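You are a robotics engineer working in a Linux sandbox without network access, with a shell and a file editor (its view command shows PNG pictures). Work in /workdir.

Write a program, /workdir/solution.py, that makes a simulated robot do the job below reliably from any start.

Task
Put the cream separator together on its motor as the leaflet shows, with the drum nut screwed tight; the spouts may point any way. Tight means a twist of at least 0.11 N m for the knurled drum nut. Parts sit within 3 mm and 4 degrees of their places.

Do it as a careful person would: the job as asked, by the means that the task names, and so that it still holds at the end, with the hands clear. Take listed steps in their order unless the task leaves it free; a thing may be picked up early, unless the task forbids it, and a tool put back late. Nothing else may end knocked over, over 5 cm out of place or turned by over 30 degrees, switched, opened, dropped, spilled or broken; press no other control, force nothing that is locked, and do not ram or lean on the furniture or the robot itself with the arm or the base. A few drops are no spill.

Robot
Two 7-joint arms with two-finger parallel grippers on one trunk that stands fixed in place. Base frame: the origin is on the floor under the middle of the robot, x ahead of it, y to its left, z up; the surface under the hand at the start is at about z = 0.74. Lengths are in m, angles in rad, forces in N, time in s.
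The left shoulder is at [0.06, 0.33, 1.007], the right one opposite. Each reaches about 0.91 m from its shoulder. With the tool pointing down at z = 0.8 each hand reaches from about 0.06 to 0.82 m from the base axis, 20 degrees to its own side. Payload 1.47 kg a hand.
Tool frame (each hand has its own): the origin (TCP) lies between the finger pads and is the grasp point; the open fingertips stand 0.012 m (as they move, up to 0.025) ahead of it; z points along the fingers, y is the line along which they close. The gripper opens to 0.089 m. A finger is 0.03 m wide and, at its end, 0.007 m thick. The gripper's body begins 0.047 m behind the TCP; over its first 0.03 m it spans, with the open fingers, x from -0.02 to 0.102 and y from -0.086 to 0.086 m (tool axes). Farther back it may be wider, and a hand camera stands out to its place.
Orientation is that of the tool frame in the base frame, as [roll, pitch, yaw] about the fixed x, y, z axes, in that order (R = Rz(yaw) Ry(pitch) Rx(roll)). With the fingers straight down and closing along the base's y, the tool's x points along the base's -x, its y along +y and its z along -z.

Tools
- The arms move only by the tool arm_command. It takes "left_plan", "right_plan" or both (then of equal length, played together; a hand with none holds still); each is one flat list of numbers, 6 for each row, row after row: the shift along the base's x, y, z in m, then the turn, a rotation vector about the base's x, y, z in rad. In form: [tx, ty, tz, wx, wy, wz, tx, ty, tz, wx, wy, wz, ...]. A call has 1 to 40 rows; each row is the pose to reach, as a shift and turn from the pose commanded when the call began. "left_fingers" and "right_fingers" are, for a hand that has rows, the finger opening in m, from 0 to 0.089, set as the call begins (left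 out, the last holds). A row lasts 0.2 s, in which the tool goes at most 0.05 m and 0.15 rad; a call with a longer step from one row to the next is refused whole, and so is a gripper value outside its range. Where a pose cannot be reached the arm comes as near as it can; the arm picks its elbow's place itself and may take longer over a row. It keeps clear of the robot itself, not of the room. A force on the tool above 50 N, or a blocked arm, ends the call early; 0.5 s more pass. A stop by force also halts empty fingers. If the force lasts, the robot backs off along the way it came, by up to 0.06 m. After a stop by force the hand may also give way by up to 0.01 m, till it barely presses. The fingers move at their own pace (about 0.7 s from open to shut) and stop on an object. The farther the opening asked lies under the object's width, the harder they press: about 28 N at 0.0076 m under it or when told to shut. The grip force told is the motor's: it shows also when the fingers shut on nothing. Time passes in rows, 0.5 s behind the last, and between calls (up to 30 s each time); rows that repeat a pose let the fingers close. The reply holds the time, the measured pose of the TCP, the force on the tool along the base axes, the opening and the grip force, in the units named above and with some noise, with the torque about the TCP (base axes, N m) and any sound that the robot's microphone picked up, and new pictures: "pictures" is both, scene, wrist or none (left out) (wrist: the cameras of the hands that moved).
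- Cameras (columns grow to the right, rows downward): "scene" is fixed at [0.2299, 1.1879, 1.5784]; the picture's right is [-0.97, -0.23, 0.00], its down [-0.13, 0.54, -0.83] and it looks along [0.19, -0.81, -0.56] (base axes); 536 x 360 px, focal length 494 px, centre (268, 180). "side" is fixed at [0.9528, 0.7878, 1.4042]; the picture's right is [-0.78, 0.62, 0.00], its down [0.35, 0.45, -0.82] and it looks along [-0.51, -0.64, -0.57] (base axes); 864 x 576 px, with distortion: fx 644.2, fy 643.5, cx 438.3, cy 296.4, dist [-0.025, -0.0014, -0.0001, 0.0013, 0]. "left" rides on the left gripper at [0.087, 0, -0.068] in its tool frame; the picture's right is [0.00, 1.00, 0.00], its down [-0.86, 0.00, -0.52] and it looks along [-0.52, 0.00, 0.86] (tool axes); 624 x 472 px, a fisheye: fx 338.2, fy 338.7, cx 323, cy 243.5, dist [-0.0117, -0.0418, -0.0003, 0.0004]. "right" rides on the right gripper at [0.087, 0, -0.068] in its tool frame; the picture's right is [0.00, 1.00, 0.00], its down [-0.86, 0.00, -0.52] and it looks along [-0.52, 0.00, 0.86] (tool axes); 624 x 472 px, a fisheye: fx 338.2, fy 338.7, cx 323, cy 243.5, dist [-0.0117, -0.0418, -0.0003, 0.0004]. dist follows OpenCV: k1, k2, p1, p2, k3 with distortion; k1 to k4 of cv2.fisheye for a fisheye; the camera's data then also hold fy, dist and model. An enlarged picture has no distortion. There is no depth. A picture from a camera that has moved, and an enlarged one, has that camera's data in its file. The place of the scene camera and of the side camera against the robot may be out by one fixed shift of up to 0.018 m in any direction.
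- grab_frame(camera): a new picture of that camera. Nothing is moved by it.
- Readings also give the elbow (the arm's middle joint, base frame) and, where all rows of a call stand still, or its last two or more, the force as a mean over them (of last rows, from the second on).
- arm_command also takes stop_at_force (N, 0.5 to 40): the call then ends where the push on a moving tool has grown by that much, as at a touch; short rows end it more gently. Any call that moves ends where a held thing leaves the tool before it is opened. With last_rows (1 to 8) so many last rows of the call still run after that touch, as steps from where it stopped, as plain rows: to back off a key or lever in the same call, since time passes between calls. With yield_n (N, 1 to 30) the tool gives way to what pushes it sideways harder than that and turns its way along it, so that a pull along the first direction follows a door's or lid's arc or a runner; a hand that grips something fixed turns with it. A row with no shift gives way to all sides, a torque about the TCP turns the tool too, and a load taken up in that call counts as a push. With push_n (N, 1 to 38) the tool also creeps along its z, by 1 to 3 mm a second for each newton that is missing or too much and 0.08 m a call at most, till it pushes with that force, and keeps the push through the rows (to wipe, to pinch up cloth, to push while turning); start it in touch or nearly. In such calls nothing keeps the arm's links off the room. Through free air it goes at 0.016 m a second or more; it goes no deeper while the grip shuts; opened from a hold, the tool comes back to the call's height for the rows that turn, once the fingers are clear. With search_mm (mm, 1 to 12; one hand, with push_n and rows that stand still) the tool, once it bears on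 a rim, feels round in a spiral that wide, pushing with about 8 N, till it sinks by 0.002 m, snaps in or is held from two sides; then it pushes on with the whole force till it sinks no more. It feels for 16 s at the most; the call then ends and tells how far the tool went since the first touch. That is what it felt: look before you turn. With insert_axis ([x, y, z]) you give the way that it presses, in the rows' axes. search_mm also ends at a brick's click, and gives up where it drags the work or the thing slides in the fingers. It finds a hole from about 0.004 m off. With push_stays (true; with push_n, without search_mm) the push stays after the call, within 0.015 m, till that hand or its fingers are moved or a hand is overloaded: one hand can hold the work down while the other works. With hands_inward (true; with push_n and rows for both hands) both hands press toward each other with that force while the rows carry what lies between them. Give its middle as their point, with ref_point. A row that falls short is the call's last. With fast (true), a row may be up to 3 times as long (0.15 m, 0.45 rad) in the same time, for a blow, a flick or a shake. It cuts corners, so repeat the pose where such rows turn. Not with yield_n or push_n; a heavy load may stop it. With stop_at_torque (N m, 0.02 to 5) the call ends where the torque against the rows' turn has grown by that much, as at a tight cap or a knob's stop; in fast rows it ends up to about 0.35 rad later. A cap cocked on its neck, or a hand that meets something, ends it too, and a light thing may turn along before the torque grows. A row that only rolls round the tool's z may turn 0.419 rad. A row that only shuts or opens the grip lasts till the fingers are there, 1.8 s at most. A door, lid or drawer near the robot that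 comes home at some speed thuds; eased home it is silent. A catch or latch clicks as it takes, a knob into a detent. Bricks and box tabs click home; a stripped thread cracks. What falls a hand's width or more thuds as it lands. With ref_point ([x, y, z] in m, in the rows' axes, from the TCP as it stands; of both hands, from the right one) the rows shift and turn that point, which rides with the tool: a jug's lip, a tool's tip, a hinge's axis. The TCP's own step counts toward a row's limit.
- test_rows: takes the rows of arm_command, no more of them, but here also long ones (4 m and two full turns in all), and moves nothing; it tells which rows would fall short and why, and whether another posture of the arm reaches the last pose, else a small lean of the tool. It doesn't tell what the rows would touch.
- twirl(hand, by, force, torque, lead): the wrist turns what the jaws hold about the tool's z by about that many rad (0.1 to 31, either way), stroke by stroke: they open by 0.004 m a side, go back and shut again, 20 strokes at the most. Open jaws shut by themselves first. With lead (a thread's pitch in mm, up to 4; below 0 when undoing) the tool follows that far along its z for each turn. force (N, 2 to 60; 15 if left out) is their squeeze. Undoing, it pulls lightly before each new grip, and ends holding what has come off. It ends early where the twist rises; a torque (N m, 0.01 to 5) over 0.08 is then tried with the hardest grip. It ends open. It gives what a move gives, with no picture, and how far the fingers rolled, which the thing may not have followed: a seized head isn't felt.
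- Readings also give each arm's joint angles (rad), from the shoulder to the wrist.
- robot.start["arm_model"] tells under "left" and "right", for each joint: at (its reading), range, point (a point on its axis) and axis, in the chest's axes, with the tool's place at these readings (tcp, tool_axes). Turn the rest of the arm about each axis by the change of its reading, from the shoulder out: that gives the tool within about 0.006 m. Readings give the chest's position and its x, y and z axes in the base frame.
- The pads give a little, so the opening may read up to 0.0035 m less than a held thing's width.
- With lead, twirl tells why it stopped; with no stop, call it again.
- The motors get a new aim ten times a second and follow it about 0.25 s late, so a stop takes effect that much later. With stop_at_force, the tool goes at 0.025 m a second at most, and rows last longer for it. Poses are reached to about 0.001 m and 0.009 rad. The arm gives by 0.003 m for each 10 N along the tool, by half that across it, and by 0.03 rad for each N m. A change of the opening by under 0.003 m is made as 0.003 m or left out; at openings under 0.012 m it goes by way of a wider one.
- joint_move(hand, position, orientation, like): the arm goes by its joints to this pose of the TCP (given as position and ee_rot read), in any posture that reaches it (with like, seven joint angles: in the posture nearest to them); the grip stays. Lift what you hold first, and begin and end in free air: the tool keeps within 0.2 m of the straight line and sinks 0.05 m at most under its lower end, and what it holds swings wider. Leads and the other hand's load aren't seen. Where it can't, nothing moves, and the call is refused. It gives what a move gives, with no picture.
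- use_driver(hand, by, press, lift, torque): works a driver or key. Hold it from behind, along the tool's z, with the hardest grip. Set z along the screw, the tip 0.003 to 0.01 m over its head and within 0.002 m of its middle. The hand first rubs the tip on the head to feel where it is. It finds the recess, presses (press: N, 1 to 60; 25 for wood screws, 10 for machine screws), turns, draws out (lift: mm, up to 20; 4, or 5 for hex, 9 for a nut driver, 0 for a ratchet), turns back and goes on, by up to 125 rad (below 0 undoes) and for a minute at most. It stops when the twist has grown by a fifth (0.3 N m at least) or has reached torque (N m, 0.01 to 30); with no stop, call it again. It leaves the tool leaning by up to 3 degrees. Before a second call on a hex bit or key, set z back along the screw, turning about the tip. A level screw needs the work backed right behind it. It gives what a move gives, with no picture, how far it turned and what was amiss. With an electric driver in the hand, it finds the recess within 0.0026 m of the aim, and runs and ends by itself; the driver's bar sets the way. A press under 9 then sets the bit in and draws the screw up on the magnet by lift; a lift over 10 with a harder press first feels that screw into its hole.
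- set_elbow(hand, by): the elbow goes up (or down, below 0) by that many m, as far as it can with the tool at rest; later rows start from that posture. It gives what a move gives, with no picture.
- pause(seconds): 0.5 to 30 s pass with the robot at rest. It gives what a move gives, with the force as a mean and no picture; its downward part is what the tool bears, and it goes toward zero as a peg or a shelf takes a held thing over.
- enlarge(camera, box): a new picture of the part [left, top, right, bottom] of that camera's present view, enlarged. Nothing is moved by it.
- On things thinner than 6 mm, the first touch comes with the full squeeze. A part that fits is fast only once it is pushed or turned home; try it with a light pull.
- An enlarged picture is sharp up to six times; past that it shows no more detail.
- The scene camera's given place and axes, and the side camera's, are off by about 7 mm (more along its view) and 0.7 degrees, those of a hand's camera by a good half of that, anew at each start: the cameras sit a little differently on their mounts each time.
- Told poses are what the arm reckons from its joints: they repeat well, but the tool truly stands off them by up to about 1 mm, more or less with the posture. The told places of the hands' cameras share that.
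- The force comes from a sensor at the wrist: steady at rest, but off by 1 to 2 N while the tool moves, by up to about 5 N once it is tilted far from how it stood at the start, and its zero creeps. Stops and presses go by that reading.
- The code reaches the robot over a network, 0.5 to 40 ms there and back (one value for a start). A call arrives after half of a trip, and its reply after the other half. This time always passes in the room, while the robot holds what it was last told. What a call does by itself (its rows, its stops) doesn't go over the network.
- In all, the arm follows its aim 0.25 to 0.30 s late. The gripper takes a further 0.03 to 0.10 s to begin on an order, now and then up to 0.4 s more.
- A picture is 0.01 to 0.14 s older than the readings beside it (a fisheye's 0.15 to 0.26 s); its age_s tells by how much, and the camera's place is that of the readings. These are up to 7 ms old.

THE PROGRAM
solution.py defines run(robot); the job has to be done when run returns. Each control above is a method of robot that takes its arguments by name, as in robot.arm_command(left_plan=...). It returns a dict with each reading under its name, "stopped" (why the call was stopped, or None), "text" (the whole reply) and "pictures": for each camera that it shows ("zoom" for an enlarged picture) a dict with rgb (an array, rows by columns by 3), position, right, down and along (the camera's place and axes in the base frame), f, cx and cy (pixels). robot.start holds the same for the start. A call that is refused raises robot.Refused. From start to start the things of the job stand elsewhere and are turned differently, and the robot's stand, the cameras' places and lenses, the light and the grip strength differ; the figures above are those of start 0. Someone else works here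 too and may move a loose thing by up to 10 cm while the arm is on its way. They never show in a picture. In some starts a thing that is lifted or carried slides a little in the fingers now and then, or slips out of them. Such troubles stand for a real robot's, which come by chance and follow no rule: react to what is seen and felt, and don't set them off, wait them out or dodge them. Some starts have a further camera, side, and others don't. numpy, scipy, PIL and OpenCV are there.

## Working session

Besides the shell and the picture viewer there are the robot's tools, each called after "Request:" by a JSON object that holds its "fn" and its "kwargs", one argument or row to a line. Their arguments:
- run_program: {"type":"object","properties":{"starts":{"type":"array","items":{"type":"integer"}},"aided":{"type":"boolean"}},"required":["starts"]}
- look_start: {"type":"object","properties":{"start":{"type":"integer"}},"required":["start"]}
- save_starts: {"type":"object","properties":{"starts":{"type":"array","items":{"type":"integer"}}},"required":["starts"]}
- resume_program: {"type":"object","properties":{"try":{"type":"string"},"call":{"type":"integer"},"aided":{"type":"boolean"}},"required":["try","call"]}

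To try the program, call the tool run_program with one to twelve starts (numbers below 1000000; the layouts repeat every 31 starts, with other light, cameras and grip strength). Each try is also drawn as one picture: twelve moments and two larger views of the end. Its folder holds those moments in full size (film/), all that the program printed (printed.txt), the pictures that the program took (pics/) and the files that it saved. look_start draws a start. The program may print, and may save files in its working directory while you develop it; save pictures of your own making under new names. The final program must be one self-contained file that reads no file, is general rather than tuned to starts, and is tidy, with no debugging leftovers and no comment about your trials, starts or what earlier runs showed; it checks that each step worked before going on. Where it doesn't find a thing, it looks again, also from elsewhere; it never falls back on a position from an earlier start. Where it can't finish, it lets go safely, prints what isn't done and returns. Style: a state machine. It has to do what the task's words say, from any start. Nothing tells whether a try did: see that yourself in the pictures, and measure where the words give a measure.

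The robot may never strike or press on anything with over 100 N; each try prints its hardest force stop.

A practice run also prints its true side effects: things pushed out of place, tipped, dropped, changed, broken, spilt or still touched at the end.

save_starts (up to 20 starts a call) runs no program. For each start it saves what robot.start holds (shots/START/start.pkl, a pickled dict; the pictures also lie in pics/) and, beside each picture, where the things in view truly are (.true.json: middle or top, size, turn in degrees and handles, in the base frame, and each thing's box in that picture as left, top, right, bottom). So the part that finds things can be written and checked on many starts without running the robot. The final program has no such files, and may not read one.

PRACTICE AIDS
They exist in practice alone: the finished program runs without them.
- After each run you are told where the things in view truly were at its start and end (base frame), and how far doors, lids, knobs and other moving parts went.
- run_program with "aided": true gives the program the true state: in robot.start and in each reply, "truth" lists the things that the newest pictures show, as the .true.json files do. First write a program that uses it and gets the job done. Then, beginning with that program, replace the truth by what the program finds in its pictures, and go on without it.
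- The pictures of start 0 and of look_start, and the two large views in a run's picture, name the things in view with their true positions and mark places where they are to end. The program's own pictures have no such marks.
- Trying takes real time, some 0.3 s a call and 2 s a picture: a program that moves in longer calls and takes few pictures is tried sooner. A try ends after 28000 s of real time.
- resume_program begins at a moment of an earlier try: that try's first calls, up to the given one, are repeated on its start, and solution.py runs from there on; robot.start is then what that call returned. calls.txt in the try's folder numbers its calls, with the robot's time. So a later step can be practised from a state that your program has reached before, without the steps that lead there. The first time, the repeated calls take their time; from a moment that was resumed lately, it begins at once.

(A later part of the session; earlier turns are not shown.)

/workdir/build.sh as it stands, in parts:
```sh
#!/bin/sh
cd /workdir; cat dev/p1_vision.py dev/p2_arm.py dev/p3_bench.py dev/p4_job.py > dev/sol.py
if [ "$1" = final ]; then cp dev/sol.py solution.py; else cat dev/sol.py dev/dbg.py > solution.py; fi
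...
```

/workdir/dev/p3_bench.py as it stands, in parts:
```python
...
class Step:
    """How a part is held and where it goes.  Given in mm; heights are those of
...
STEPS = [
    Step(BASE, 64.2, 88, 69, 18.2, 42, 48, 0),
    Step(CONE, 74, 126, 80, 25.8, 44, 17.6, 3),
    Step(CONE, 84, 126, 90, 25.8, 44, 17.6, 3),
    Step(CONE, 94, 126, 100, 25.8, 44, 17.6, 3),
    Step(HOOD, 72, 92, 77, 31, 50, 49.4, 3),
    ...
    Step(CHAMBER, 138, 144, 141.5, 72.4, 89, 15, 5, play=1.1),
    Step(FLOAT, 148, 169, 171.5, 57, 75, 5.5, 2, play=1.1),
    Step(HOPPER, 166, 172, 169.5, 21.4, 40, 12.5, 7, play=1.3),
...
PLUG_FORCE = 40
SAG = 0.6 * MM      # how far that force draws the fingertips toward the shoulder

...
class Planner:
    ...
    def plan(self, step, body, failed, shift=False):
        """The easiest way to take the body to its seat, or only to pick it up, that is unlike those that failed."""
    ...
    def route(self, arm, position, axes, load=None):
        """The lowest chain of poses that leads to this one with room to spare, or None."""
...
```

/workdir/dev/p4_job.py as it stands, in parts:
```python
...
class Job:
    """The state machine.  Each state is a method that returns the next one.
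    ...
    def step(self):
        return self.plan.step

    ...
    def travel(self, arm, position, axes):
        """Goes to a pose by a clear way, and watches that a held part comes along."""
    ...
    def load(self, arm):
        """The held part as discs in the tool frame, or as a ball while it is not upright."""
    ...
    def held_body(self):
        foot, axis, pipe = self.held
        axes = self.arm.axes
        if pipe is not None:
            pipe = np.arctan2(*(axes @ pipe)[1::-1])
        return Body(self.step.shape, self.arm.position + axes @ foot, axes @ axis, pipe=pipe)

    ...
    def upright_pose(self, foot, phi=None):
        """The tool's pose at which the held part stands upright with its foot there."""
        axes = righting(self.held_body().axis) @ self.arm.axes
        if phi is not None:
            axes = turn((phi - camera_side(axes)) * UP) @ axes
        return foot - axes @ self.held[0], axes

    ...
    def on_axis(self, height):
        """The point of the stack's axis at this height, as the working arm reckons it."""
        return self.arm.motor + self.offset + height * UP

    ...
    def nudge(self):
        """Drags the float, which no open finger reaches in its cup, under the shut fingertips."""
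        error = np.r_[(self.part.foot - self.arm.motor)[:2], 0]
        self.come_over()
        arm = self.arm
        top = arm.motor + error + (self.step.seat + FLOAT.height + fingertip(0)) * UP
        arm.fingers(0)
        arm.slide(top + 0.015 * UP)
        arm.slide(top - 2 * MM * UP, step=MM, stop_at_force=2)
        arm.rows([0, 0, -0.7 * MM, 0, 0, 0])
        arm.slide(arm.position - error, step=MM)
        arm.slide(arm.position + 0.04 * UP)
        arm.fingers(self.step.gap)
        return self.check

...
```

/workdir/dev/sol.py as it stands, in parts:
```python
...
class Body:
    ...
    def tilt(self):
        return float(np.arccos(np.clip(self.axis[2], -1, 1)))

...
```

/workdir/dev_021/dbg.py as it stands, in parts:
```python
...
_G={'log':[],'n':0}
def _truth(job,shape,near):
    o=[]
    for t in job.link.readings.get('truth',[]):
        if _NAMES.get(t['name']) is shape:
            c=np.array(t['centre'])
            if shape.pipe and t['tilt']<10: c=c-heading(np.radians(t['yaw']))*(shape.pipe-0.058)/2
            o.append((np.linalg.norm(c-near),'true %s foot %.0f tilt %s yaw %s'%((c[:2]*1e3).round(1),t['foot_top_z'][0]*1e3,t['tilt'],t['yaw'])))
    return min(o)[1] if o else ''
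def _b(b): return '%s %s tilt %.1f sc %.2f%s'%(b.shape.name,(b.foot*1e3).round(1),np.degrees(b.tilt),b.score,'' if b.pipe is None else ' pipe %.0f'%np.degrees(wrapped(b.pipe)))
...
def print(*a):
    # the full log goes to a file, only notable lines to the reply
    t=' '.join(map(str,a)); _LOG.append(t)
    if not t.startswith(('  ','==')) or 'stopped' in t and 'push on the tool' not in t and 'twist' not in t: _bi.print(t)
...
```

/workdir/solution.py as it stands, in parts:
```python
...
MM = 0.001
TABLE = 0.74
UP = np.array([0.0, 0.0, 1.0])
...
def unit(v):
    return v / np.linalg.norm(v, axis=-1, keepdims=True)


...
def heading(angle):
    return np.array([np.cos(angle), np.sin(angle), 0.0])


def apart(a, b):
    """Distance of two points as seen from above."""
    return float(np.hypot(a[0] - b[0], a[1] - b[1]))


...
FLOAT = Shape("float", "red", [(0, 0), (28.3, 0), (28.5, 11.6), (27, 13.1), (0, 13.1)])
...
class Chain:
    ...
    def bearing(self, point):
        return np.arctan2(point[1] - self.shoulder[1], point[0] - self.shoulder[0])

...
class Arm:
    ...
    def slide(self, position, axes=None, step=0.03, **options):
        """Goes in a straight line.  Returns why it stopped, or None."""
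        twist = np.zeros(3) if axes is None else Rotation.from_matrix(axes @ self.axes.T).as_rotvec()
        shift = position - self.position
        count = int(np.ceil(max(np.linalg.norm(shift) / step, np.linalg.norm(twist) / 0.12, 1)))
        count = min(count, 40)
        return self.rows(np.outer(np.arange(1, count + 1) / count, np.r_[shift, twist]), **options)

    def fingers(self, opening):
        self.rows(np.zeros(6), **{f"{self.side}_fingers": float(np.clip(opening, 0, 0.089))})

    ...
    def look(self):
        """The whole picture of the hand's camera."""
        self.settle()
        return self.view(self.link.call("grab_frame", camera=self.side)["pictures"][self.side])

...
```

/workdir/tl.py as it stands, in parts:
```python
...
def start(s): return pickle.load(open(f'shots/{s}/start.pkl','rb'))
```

```bash
cd /workdir; cp -r dev dev_022; cp solution.py dev_022/solution_022.py; cat dev/t_float.py; cat dev/lg.py; export OMP_NUM_THREADS=1; python3 dev/t_float.py runs/021_* runs/020_* 2>&1 | cut -c1-250 | tail -70
```

```text
import sys,pickle,glob
for run in sys.argv[1:]:
    L=pickle.load(open(run+'/log.pkl','rb')); print('##',run); last=None
    for l in L:
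        if not l.get('truth') or l['state'][1] not in('float','milk hopper','hopper plug'): continue
        T={t['name']:t for t in l['truth']}
        def f(n): 
            return '%s %s'%(n.split()[-1],[round(c*1e3) for c in T[n]['centre'][:2]]) if n in T and T[n]['centre'][2]>0.8 else ''
        s=' '.join(f(n) for n in('float chamber','float','milk hopper','hopper plug'))
        if s!=last: print(l['n'],l['state'],s)
        last=s
"""helpers to read the picture logs of dev tries"""
import sys,pickle,glob; sys.path.insert(0,'/workdir')
from sol import *
from mont import mont
np.set_printoptions(precision=2,suppress=True,linewidth=190)
def log(run): return pickle.load(open(glob.glob(f'runs/{run}/log.pkl')[0],'rb'))
def view(l,mount=None):
    p=dict(l['pic']); p['rgb']=cv2.imdecode(p['rgb'],1); return View(p,(l['p'],l['R']),l['opening'],l['mount'] if mount is None else mount)
def draw(v,*bodies,others=()):
    im=v.rgb.copy()
    for b in bodies:
        for u in v.edges(b,max(3*v.pixel(b.foot),MM),others)[1]: cv2.circle(im,tuple(np.round(u).astype(int).tolist()),1,(0,255,0),-1)
    return im
384 ('check', 'milk hopper') chamber [535, 24] float [535, 25] hopper [535, 25] 
392 ('approach', 'hopper plug') chamber [536, 27] float [536, 24] hopper [537, 28] 
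405 ('seat', 'hopper plug') chamber [536, 27] float [536, 24] hopper [537, 28] plug [534, 25]
411 ('seat', 'hopper plug') chamber [536, 27] float [536, 24] hopper [537, 28] plug [535, 24]
417 ('seat', 'hopper plug') chamber [536, 27] float [536, 24] hopper [537, 28] plug [533, 23]
423 ('seat', 'hopper plug') chamber [536, 27] float [536, 24] hopper [537, 28] plug [536, 23]
429 ('seat', 'hopper plug') chamber [536, 27] float [536, 24] hopper [537, 28] plug [533, 25]
436 ('set_down', 'hopper plug') chamber [536, 27] float [536, 24] hopper [537, 28] plug [533, 22]
440 ('set_down', 'hopper plug') chamber [536, 27] float [536, 24] hopper [537, 28] plug [466, 302]
449 ('approach', 'hopper plug') chamber [536, 27] float [536, 24] hopper [537, 28] 
460 ('seat', 'hopper plug') chamber [536, 27] float [536, 24] hopper [537, 28] plug [535, 25]
468 ('press', 'hopper plug') chamber [536, 27] float [536, 24] hopper [536, 27] plug [536, 26]
494 ('check', 'hopper plug') chamber [536, 27] float [535, 24] hopper [535, 26] plug [536, 26]
## runs/020_start83
294 ('approach', 'float') chamber [535, 75]   
305 ('seat', 'float') chamber [535, 75] float [536, 74]  
312 ('check', 'float') chamber [535, 75] float [533, 79]  
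322 ('check', 'float') chamber [535, 75] float [534, 76]  
339 ('seat', 'milk hopper') chamber [535, 75] float [534, 76] hopper [536, 76] 
346 ('check', 'milk hopper') chamber [535, 76] float [534, 76] hopper [535, 78] 
357 ('check', 'milk hopper') chamber [535, 77] float [534, 76] hopper [535, 75] 
374 ('seat', 'hopper plug') chamber [535, 77] float [534, 76] hopper [535, 75] plug [536, 76]
382 ('press', 'hopper plug') chamber [535, 77] float [534, 76] hopper [535, 76] plug [536, 76]
407 ('check', 'hopper plug') chamber [535, 77] float [533, 76] hopper [534, 76] plug [534, 76]
418 ('check', 'hopper plug') chamber [534, 76] float [533, 76] hopper [534, 75] plug [534, 74]
## runs/020_start87
319 ('approach', 'float') chamber [535, 124]   
331 ('seat', 'float') chamber [535, 124] float [535, 125]  
338 ('check', 'float') chamber [535, 124] float [533, 126]  
349 ('check', 'float') chamber [535, 124] float [534, 126]  
366 ('seat', 'milk hopper') chamber [535, 124] float [534, 126] hopper [535, 125] 
373 ('check', 'milk hopper') chamber [535, 124] float [534, 126] hopper [536, 125] 
378 ('approach', 'hopper plug') chamber [536, 123] float [534, 125] hopper [536, 122] 
389 ('seat', 'hopper plug') chamber [536, 123] float [534, 125] hopper [536, 122] plug [536, 125]
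397 ('press', 'hopper plug') chamber [536, 123] float [534, 125] hopper [536, 123] plug [536, 124]
425 ('check', 'hopper plug') chamber [534, 125] float [533, 126] hopper [534, 124] plug [535, 125]
## runs/020_start88
326 ('approach', 'float') chamber [585, 75]   
338 ('seat', 'float') chamber [585, 75] float [585, 75]  
345 ('check', 'float') chamber [585, 75] float [586, 80]  
355 ('check', 'float') chamber [585, 75] float [584, 75]  
372 ('seat', 'milk hopper') chamber [585, 75] float [584, 75] hopper [585, 75] 
385 ('approach', 'hopper plug') chamber [585, 74] float [584, 73] hopper [584, 74] 
396 ('seat', 'hopper plug') chamber [585, 74] float [584, 73] hopper [584, 74] plug [583, 75]
404 ('press', 'hopper plug') chamber [585, 74] float [584, 73] hopper [585, 74] plug [585, 75]
430 ('check', 'hopper plug') chamber [584, 75] float [584, 73] hopper [584, 75] plug [585, 75]
## runs/020_start89
322 ('approach', 'float') chamber [535, 124]   
334 ('seat', 'float') chamber [535, 124] float [535, 125]  
341 ('check', 'float') chamber [535, 124] float [539, 125]  
352 ('check', 'float') chamber [535, 124] float [535, 125]  
395 ('seat', 'milk hopper') chamber [535, 124] float [535, 125] hopper [535, 125] 
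402 ('check', 'milk hopper') chamber [535, 124] float [534, 125] hopper [536, 125] 
409 ('approach', 'hopper plug') chamber [534, 125] float [535, 122] hopper [534, 126] 
420 ('seat', 'hopper plug') chamber [534, 125] float [535, 122] hopper [534, 126] plug [536, 123]
426 ('seat', 'hopper plug') chamber [534, 125] float [535, 122] hopper [534, 126] plug [536, 125]
432 ('seat', 'hopper plug') chamber [534, 125] float [535, 122] hopper [534, 126] plug [535, 124]
438 ('seat', 'hopper plug') chamber [534, 125] float [535, 122] hopper [534, 126] plug [537, 126]
446 ('press', 'hopper plug') chamber [534, 125] float [535, 122] hopper [534, 126] plug [535, 125]
477 ('check', 'hopper plug') chamber [534, 125] float [535, 122] hopper [534, 126] plug [534, 126]
488 ('check', 'hopper plug') chamber [534, 125] float [535, 122] hopper [535, 124] plug [535, 124]
## runs/020_start90
591 ('approach', 'float') chamber [585, -75]   
602 ('seat', 'float') chamber [585, -75] float [585, -74]  
609 ('check', 'float') chamber [585, -75] float [585, -75]  
626 ('seat', 'milk hopper') chamber [585, -75] float [585, -75] hopper [586, -74] 
633 ('check', 'milk hopper') chamber [585, -75] float [585, -75] hopper [586, -75] 
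650 ('seat', 'hopper plug') chamber [585, -75] float [585, -75] hopper [586, -75] plug [586, -74]
658 ('press', 'hopper plug') chamber [585, -75] float [585, -75] hopper [586, -75] plug [586, -75]
691 ('check', 'hopper plug') chamber [585, -75] float [585, -75] hopper [586, -74] plug [586, -74]
```

View /workdir/runs/022_start108/film.png

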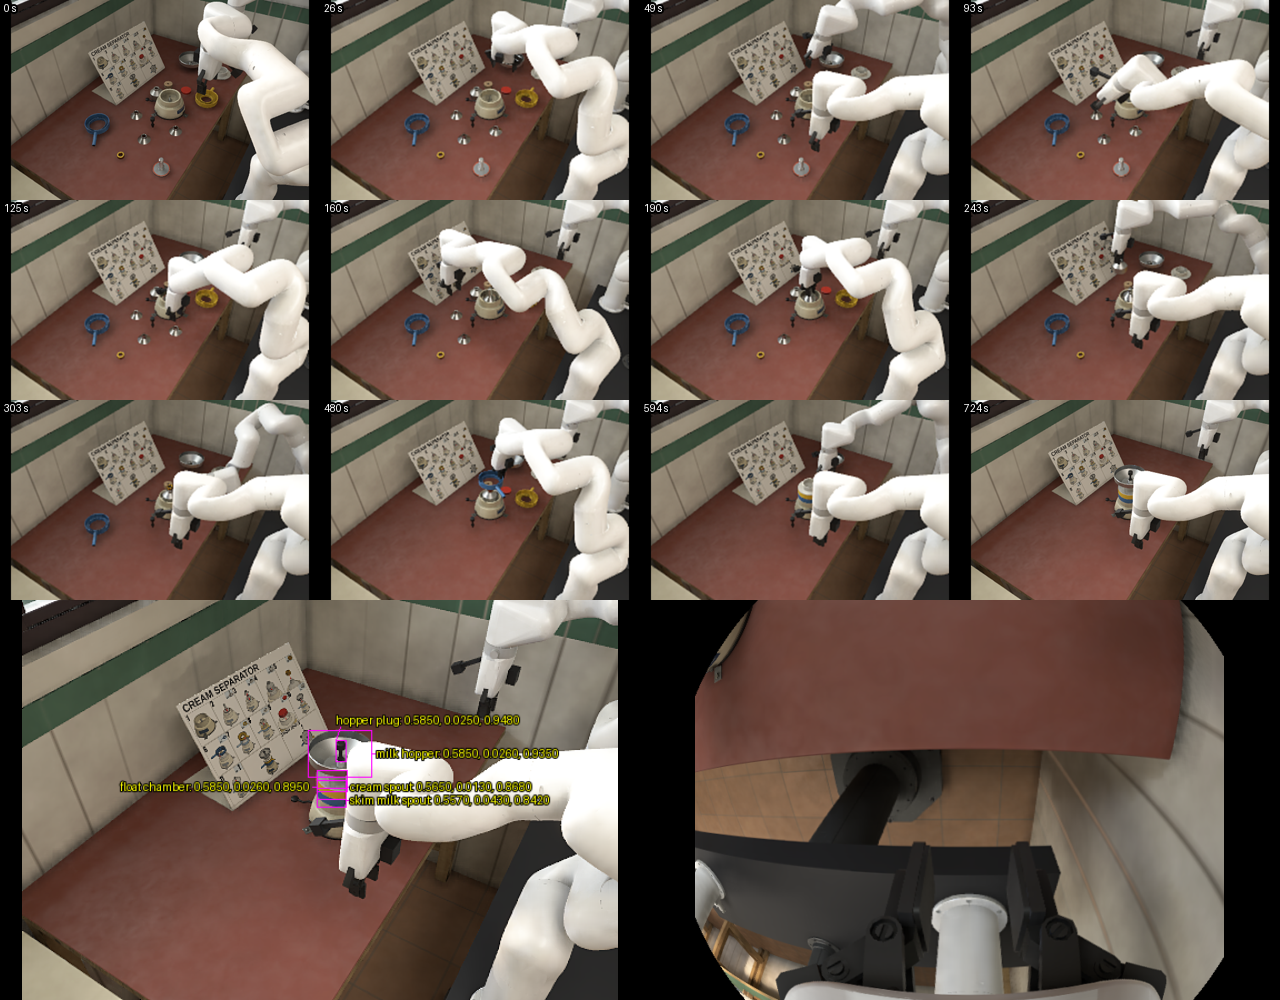

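```bash
cd /workdir; export OMP_NUM_THREADS=1; cat > dev/t_float2.py <<'E'
import sys,pickle,glob,re,numpy as np
np.set_printoptions(precision=2,suppress=True,linewidth=190)
rows=[]
for run in sorted(sum([glob.glob(f'runs/{r}_*') for r in sys.argv[1:]],[])):
    try: L=pickle.load(open(run+'/log.pkl','rb'))
    except Exception: continue
    T=open(run+'/full.txt').read()
    seq=[]
    for l in L:
        if not l.get('truth'): continue
        D={t['name']:np.array(t['centre'])*1e3 for t in l['truth']}
        if 'float' in D and 'float chamber' in D and 890<D['float'][2]<897: seq.append((l['state'],D['float'][:2],D['float chamber'][:2],l['hand']))
    if not seq: continue
    m=np.round((seq[0][2]-[35,25])/50)*50+[35,25]
    a=[s for s in seq if s[0]==('check','float')]
    h=[s for s in seq if s[0][1]=='milk hopper']
    p=[s for s in seq if s[0]==('press','hopper plug')]
    if not a or not p: continue
    seen=re.findall(r'seen float \[.*?\] tilt.*?err \[(.*?)\]',T)
    errs=[np.array(s.split(),float)[:2] for s in seen]
    first=a[0][1]-m
    print(run[5:],a[-1][3][0],'n',len(errs),'first',first,errs[0],'| last seen',errs[-1],'true',a[-1][1]-m,'ch',a[-1][2]-m,'| hop',h[-1][1]-m,h[-1][2]-m,'| pre',p[0][1]-m,p[0][2]-m,'| end',seq[-1][1]-m,seq[-1][2]-m)
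    rows.append(np.r_[errs[-1],a[-1][1]-m,a[-1][2]-m,h[-1][1]-m,p[0][1]-m,seq[-1][1]-m,seq[-1][2]-m,len(errs)>1])
R=np.array(rows); print('seen, true, ch, hop, pre, end, endch'); print(R.mean(0)); print(R.std(0)); print(R[R[:,-1]>0].mean(0))
E
python3 dev/t_float2.py 020 021
```

```text
020_start65 l n 2 first [-2. -2.] [-2.56 -2.38] | last seen [-0.07  0.64] true [0. 1.] ch [0. 0.] | hop [0. 1.] [0. 0.] | pre [ 1. -2.] [1. 0.] | end [ 0. -2.] [0. 0.]
020_start70 l n 2 first [1. 1.] [0.52 1.45] | last seen [-0.41 -0.05] true [0. 0.] ch [0. 0.] | hop [0. 0.] [0. 0.] | pre [0. 0.] [0. 0.] | end [0. 0.] [0. 0.]
020_start74 l n 1 first [-1.  1.] [-0.83  0.46] | last seen [-0.83  0.46] true [-1.  1.] ch [0. 0.] | hop [-1.  1.] [0. 0.] | pre [-1. -1.] [1. 2.] | end [-1. -1.] [1. 2.]
020_start78 l n 2 first [0. 2.] [0.47 1.98] | last seen [-0.65 -0.3 ] true [-1.  0.] ch [0. 1.] | hop [ 0. -1.] [ 1. -1.] | pre [-1. -1.] [ 1. -1.] | end [-2.  1.] [0. 2.]
020_start81 l n 2 first [ 0. -2.] [-0.06 -2.2 ] | last seen [0.06 0.42] true [0. 0.] ch [ 0. -1.] | hop [0. 0.] [ 0. -1.] | pre [ 1. -1.] [1. 2.] | end [ 0. -1.] [1. 2.]
020_start83 l n 2 first [-2.  4.] [-1.57  3.56] | last seen [-0.95  0.34] true [-1.  1.] ch [0. 0.] | hop [-1.  1.] [0. 2.] | pre [-1.  1.] [0. 2.] | end [-2.  1.] [-1.  1.]
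020_start87 l n 2 first [-2.  1.] [-1.66  0.93] | last seen [-0.88  0.62] true [-1.  1.] ch [ 0. -1.] | hop [-1.  1.] [ 0. -1.] | pre [-1.  0.] [ 1. -2.] | end [-2.  1.] [-1.  0.]
020_start88 l n 2 first [1. 5.] [1.03 4.62] | last seen [-0.85  0.34] true [-1.  0.] ch [0. 0.] | hop [-1.  0.] [0. 0.] | pre [-1. -2.] [ 0. -1.] | end [-1. -2.] [-1.  0.]
020_start89 l n 2 first [4. 0.] [3.77 0.02] | last seen [-0.24 -0.22] true [0. 0.] ch [ 0. -1.] | hop [-1.  0.] [ 0. -1.] | pre [ 0. -3.] [-1.  0.] | end [ 0. -3.] [-1.  0.]
020_start90 r n 1 first [0. 0.] [ 0.4  -0.41] | last seen [ 0.4  -0.41] true [0. 0.] ch [0. 0.] | hop [0. 0.] [0. 0.] | pre [0. 0.] [0. 0.] | end [0. 0.] [0. 0.]
021_start63 r n 2 first [1. 5.] [0.48 4.77] | last seen [-0.55  0.11] true [-1.  1.] ch [0. 1.] | hop [-1.  1.] [0. 1.] | pre [-1.  1.] [0. 1.] | end [-1.  0.] [-1.  0.]
021_start64 l n 1 first [-1.  0.] [-0.66 -0.48] | last seen [-0.66 -0.48] true [-1.  0.] ch [ 0. -1.] | hop [-1.  0.] [ 0. -1.] | pre [-1.  0.] [ 0. -1.] | end [-1.  0.] [0. 0.]
021_start66 l n 2 first [ 0. -1.] [-0.38 -1.08] | last seen [-1.06 -0.73] true [-1. -1.] ch [ 0. -1.] | hop [-1. -1.] [ 0. -1.] | pre [-1. -1.] [ 0. -1.] | end [-2. -1.] [-1. -1.]
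021_start67 r n 1 first [0. 0.] [-0.31  0.3 ] | last seen [-0.31  0.3 ] true [0. 0.] ch [0. 1.] | hop [0. 0.] [0. 0.] | pre [0. 0.] [0. 0.] | end [0. 0.] [0. 0.]
021_start68 l n 2 first [ 0. -2.] [-0.26 -1.93] | last seen [-0.51 -0.13] true [-1.  0.] ch [0. 0.] | hop [-1.  0.] [0. 0.] | pre [-1.  0.] [0. 0.] | end [-1.  0.] [0. 0.]
021_start69 l n 2 first [-3.  4.] [-3.22  4.09] | last seen [-0.34  0.23] true [-1.  1.] ch [0. 1.] | hop [-1.  1.] [0. 1.] | pre [-1.  1.] [0. 1.] | end [0. 1.] [0. 1.]
021_start71 l n 2 first [2. 0.] [ 1.84 -0.31] | last seen [-0.38  0.91] true [0. 1.] ch [1. 0.] | hop [-1.  2.] [0. 1.] | pre [-1.  2.] [0. 1.] | end [-1.  2.] [1. 1.]
021_start76 l n 2 first [-4. -3.] [-4.11 -3.01] | last seen [-0.66  0.43] true [-1.  0.] ch [ 0. -1.] | hop [-1.  0.] [ 0. -1.] | pre [-1.  0.] [ 0. -1.] | end [-1.  1.] [-1.  0.]
021_start91 l n 2 first [ 2. -4.] [ 1.71 -4.  ] | last seen [-1.22  0.64] true [-1.  1.] ch [0. 1.] | hop [-1.  1.] [0. 1.] | pre [-1.  1.] [0. 1.] | end [-1.  1.] [0. 1.]
021_start92 l n 2 first [ 2. -3.] [ 1.36 -3.34] | last seen [-0.    0.59] true [0. 1.] ch [0. 1.] | hop [0. 1.] [0. 1.] | pre [0. 1.] [0. 1.] | end [0. 1.] [1. 1.]
seen, true, ch, hop, pre, end, endch
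[-0.51  0.19 -0.6   0.4   0.05  0.   -0.65  0.4  -0.55 -0.2  -0.8  -0.05 -0.15  0.5   0.8 ]
[0.4  0.43 0.49 0.58 0.22 0.77 0.48 0.73 0.67 1.21 0.75 1.24 0.73 0.81 0.4 ]
[-0.54  0.24 -0.62  0.44  0.06  0.   -0.69  0.44 -0.56 -0.19 -0.88  0.   -0.25  0.5   1.  ]
```

```bash
cd /workdir; python3 - <<'E'
p='dev/p3_bench.py'; s=open(p).read()
old="SAG = 0.6 * MM      # how far that force draws the fingertips toward the shoulder"
new="SAG = 0.6 * MM      # how far fingertips that bear on a part draw it toward the shoulder"
assert old in s; s=s.replace(old,new)
old="Step(FLOAT, 148, 169, 171.5, 57, 75, 5.5, 2, play=1.1)"
assert old in s; s=s.replace(old,old.replace('1.1','0.8'))
open(p,'w').write(s)
p='dev/p4_job.py'; s=open(p).read()
old="        arm.slide(arm.position - error, step=MM)\n"
new="        arm.slide(arm.position - error + SAG * heading(arm.chain.bearing(top)), step=MM)\n"
assert old in s; open(p,'w').write(s.replace(old,new))
E
cat > dev/e9.py <<'E'


# ---- experiment: let parts fall on purpose along the way to the motor, and see how the recovery copes
def _fall(job,rng):
    arm=job.arm; b=job.held_body()
    goal=job.on_axis(job.bench.top+0.02+job.step.aside/6-TABLE); way=(b.foot-goal)*[1,1,0]
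    r=rng.uniform(0.01,0.075) if rng.uniform()<0.6 else rng.uniform(0.075,0.2)
    pose=job.upright_pose(goal+unit(way)*min(r,np.linalg.norm(way))+rng.uniform(0,0.03)*UP,job.plan.place)
    if job.planner.route(arm,*pose,job.load(arm)): job.travel(arm,*pose)
    b=job.held_body(); arm.fingers(job.step.gap+0.012); arm.slide(arm.position+0.04*UP); arm.fingers(0); arm.look()
    print('DROPPED r %.0f'%(apart(b.foot,goal)*1e3),_b(b),'->',_truth(job,b.shape,b.foot))
def run(robot):
    job=_G['job']=Job(robot); rng=np.random.default_rng(int(abs(robot.start['left_position'][0]*1e4+robot.start['pictures']['left']['f']*1e3)))
    carry0=Job.carry; todo=[STEPS[k] for k in rng.permutation(12)[:4]]
    def carry(self):
        if self.step in todo and self.step is self.steps[0]: todo.remove(self.step); _fall(self,rng)
        return carry0(self)
    Job.carry=carry
    try: job.run()
    finally:
        print('END t %.0f cpu %.0f'%(job.link.readings['time'],_time.process_time())); pickle.dump(_G['log'],open('log.pkl','wb')); open('full.txt','w').write('\n'.join(_LOG)+'\n')
E
sed -i 's/if self.step in todo and self.step is self.steps\[0\]: todo.remove(self.step); _fall(self,rng)/if any(s is self.steps[0] for s in todo): todo[:]=[s for s in todo if s is not self.steps[0]]; _fall(self,rng)/' dev/e9.py
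./build.sh && cat dev/e9.py >> solution.py && python3 -c "import solution" && tail -12 solution.py
```

```text
    b=job.held_body(); arm.fingers(job.step.gap+0.012); arm.slide(arm.position+0.04*UP); arm.fingers(0); arm.look()
    print('DROPPED r %.0f'%(apart(b.foot,goal)*1e3),_b(b),'->',_truth(job,b.shape,b.foot))
def run(robot):
    job=_G['job']=Job(robot); rng=np.random.default_rng(int(abs(robot.start['left_position'][0]*1e4+robot.start['pictures']['left']['f']*1e3)))
    carry0=Job.carry; todo=[STEPS[k] for k in rng.permutation(12)[:4]]
    def carry(self):
        if any(s is self.steps[0] for s in todo): todo[:]=[s for s in todo if s is not self.steps[0]]; _fall(self,rng)
        return carry0(self)
    Job.carry=carry
    try: job.run()
    finally:
        print('END t %.0f cpu %.0f'%(job.link.readings['time'],_time.process_time())); pickle.dump(_G['log'],open('log.pkl','wb')); open('full.txt','w').write('\n'.join(_LOG)+'\n')
```

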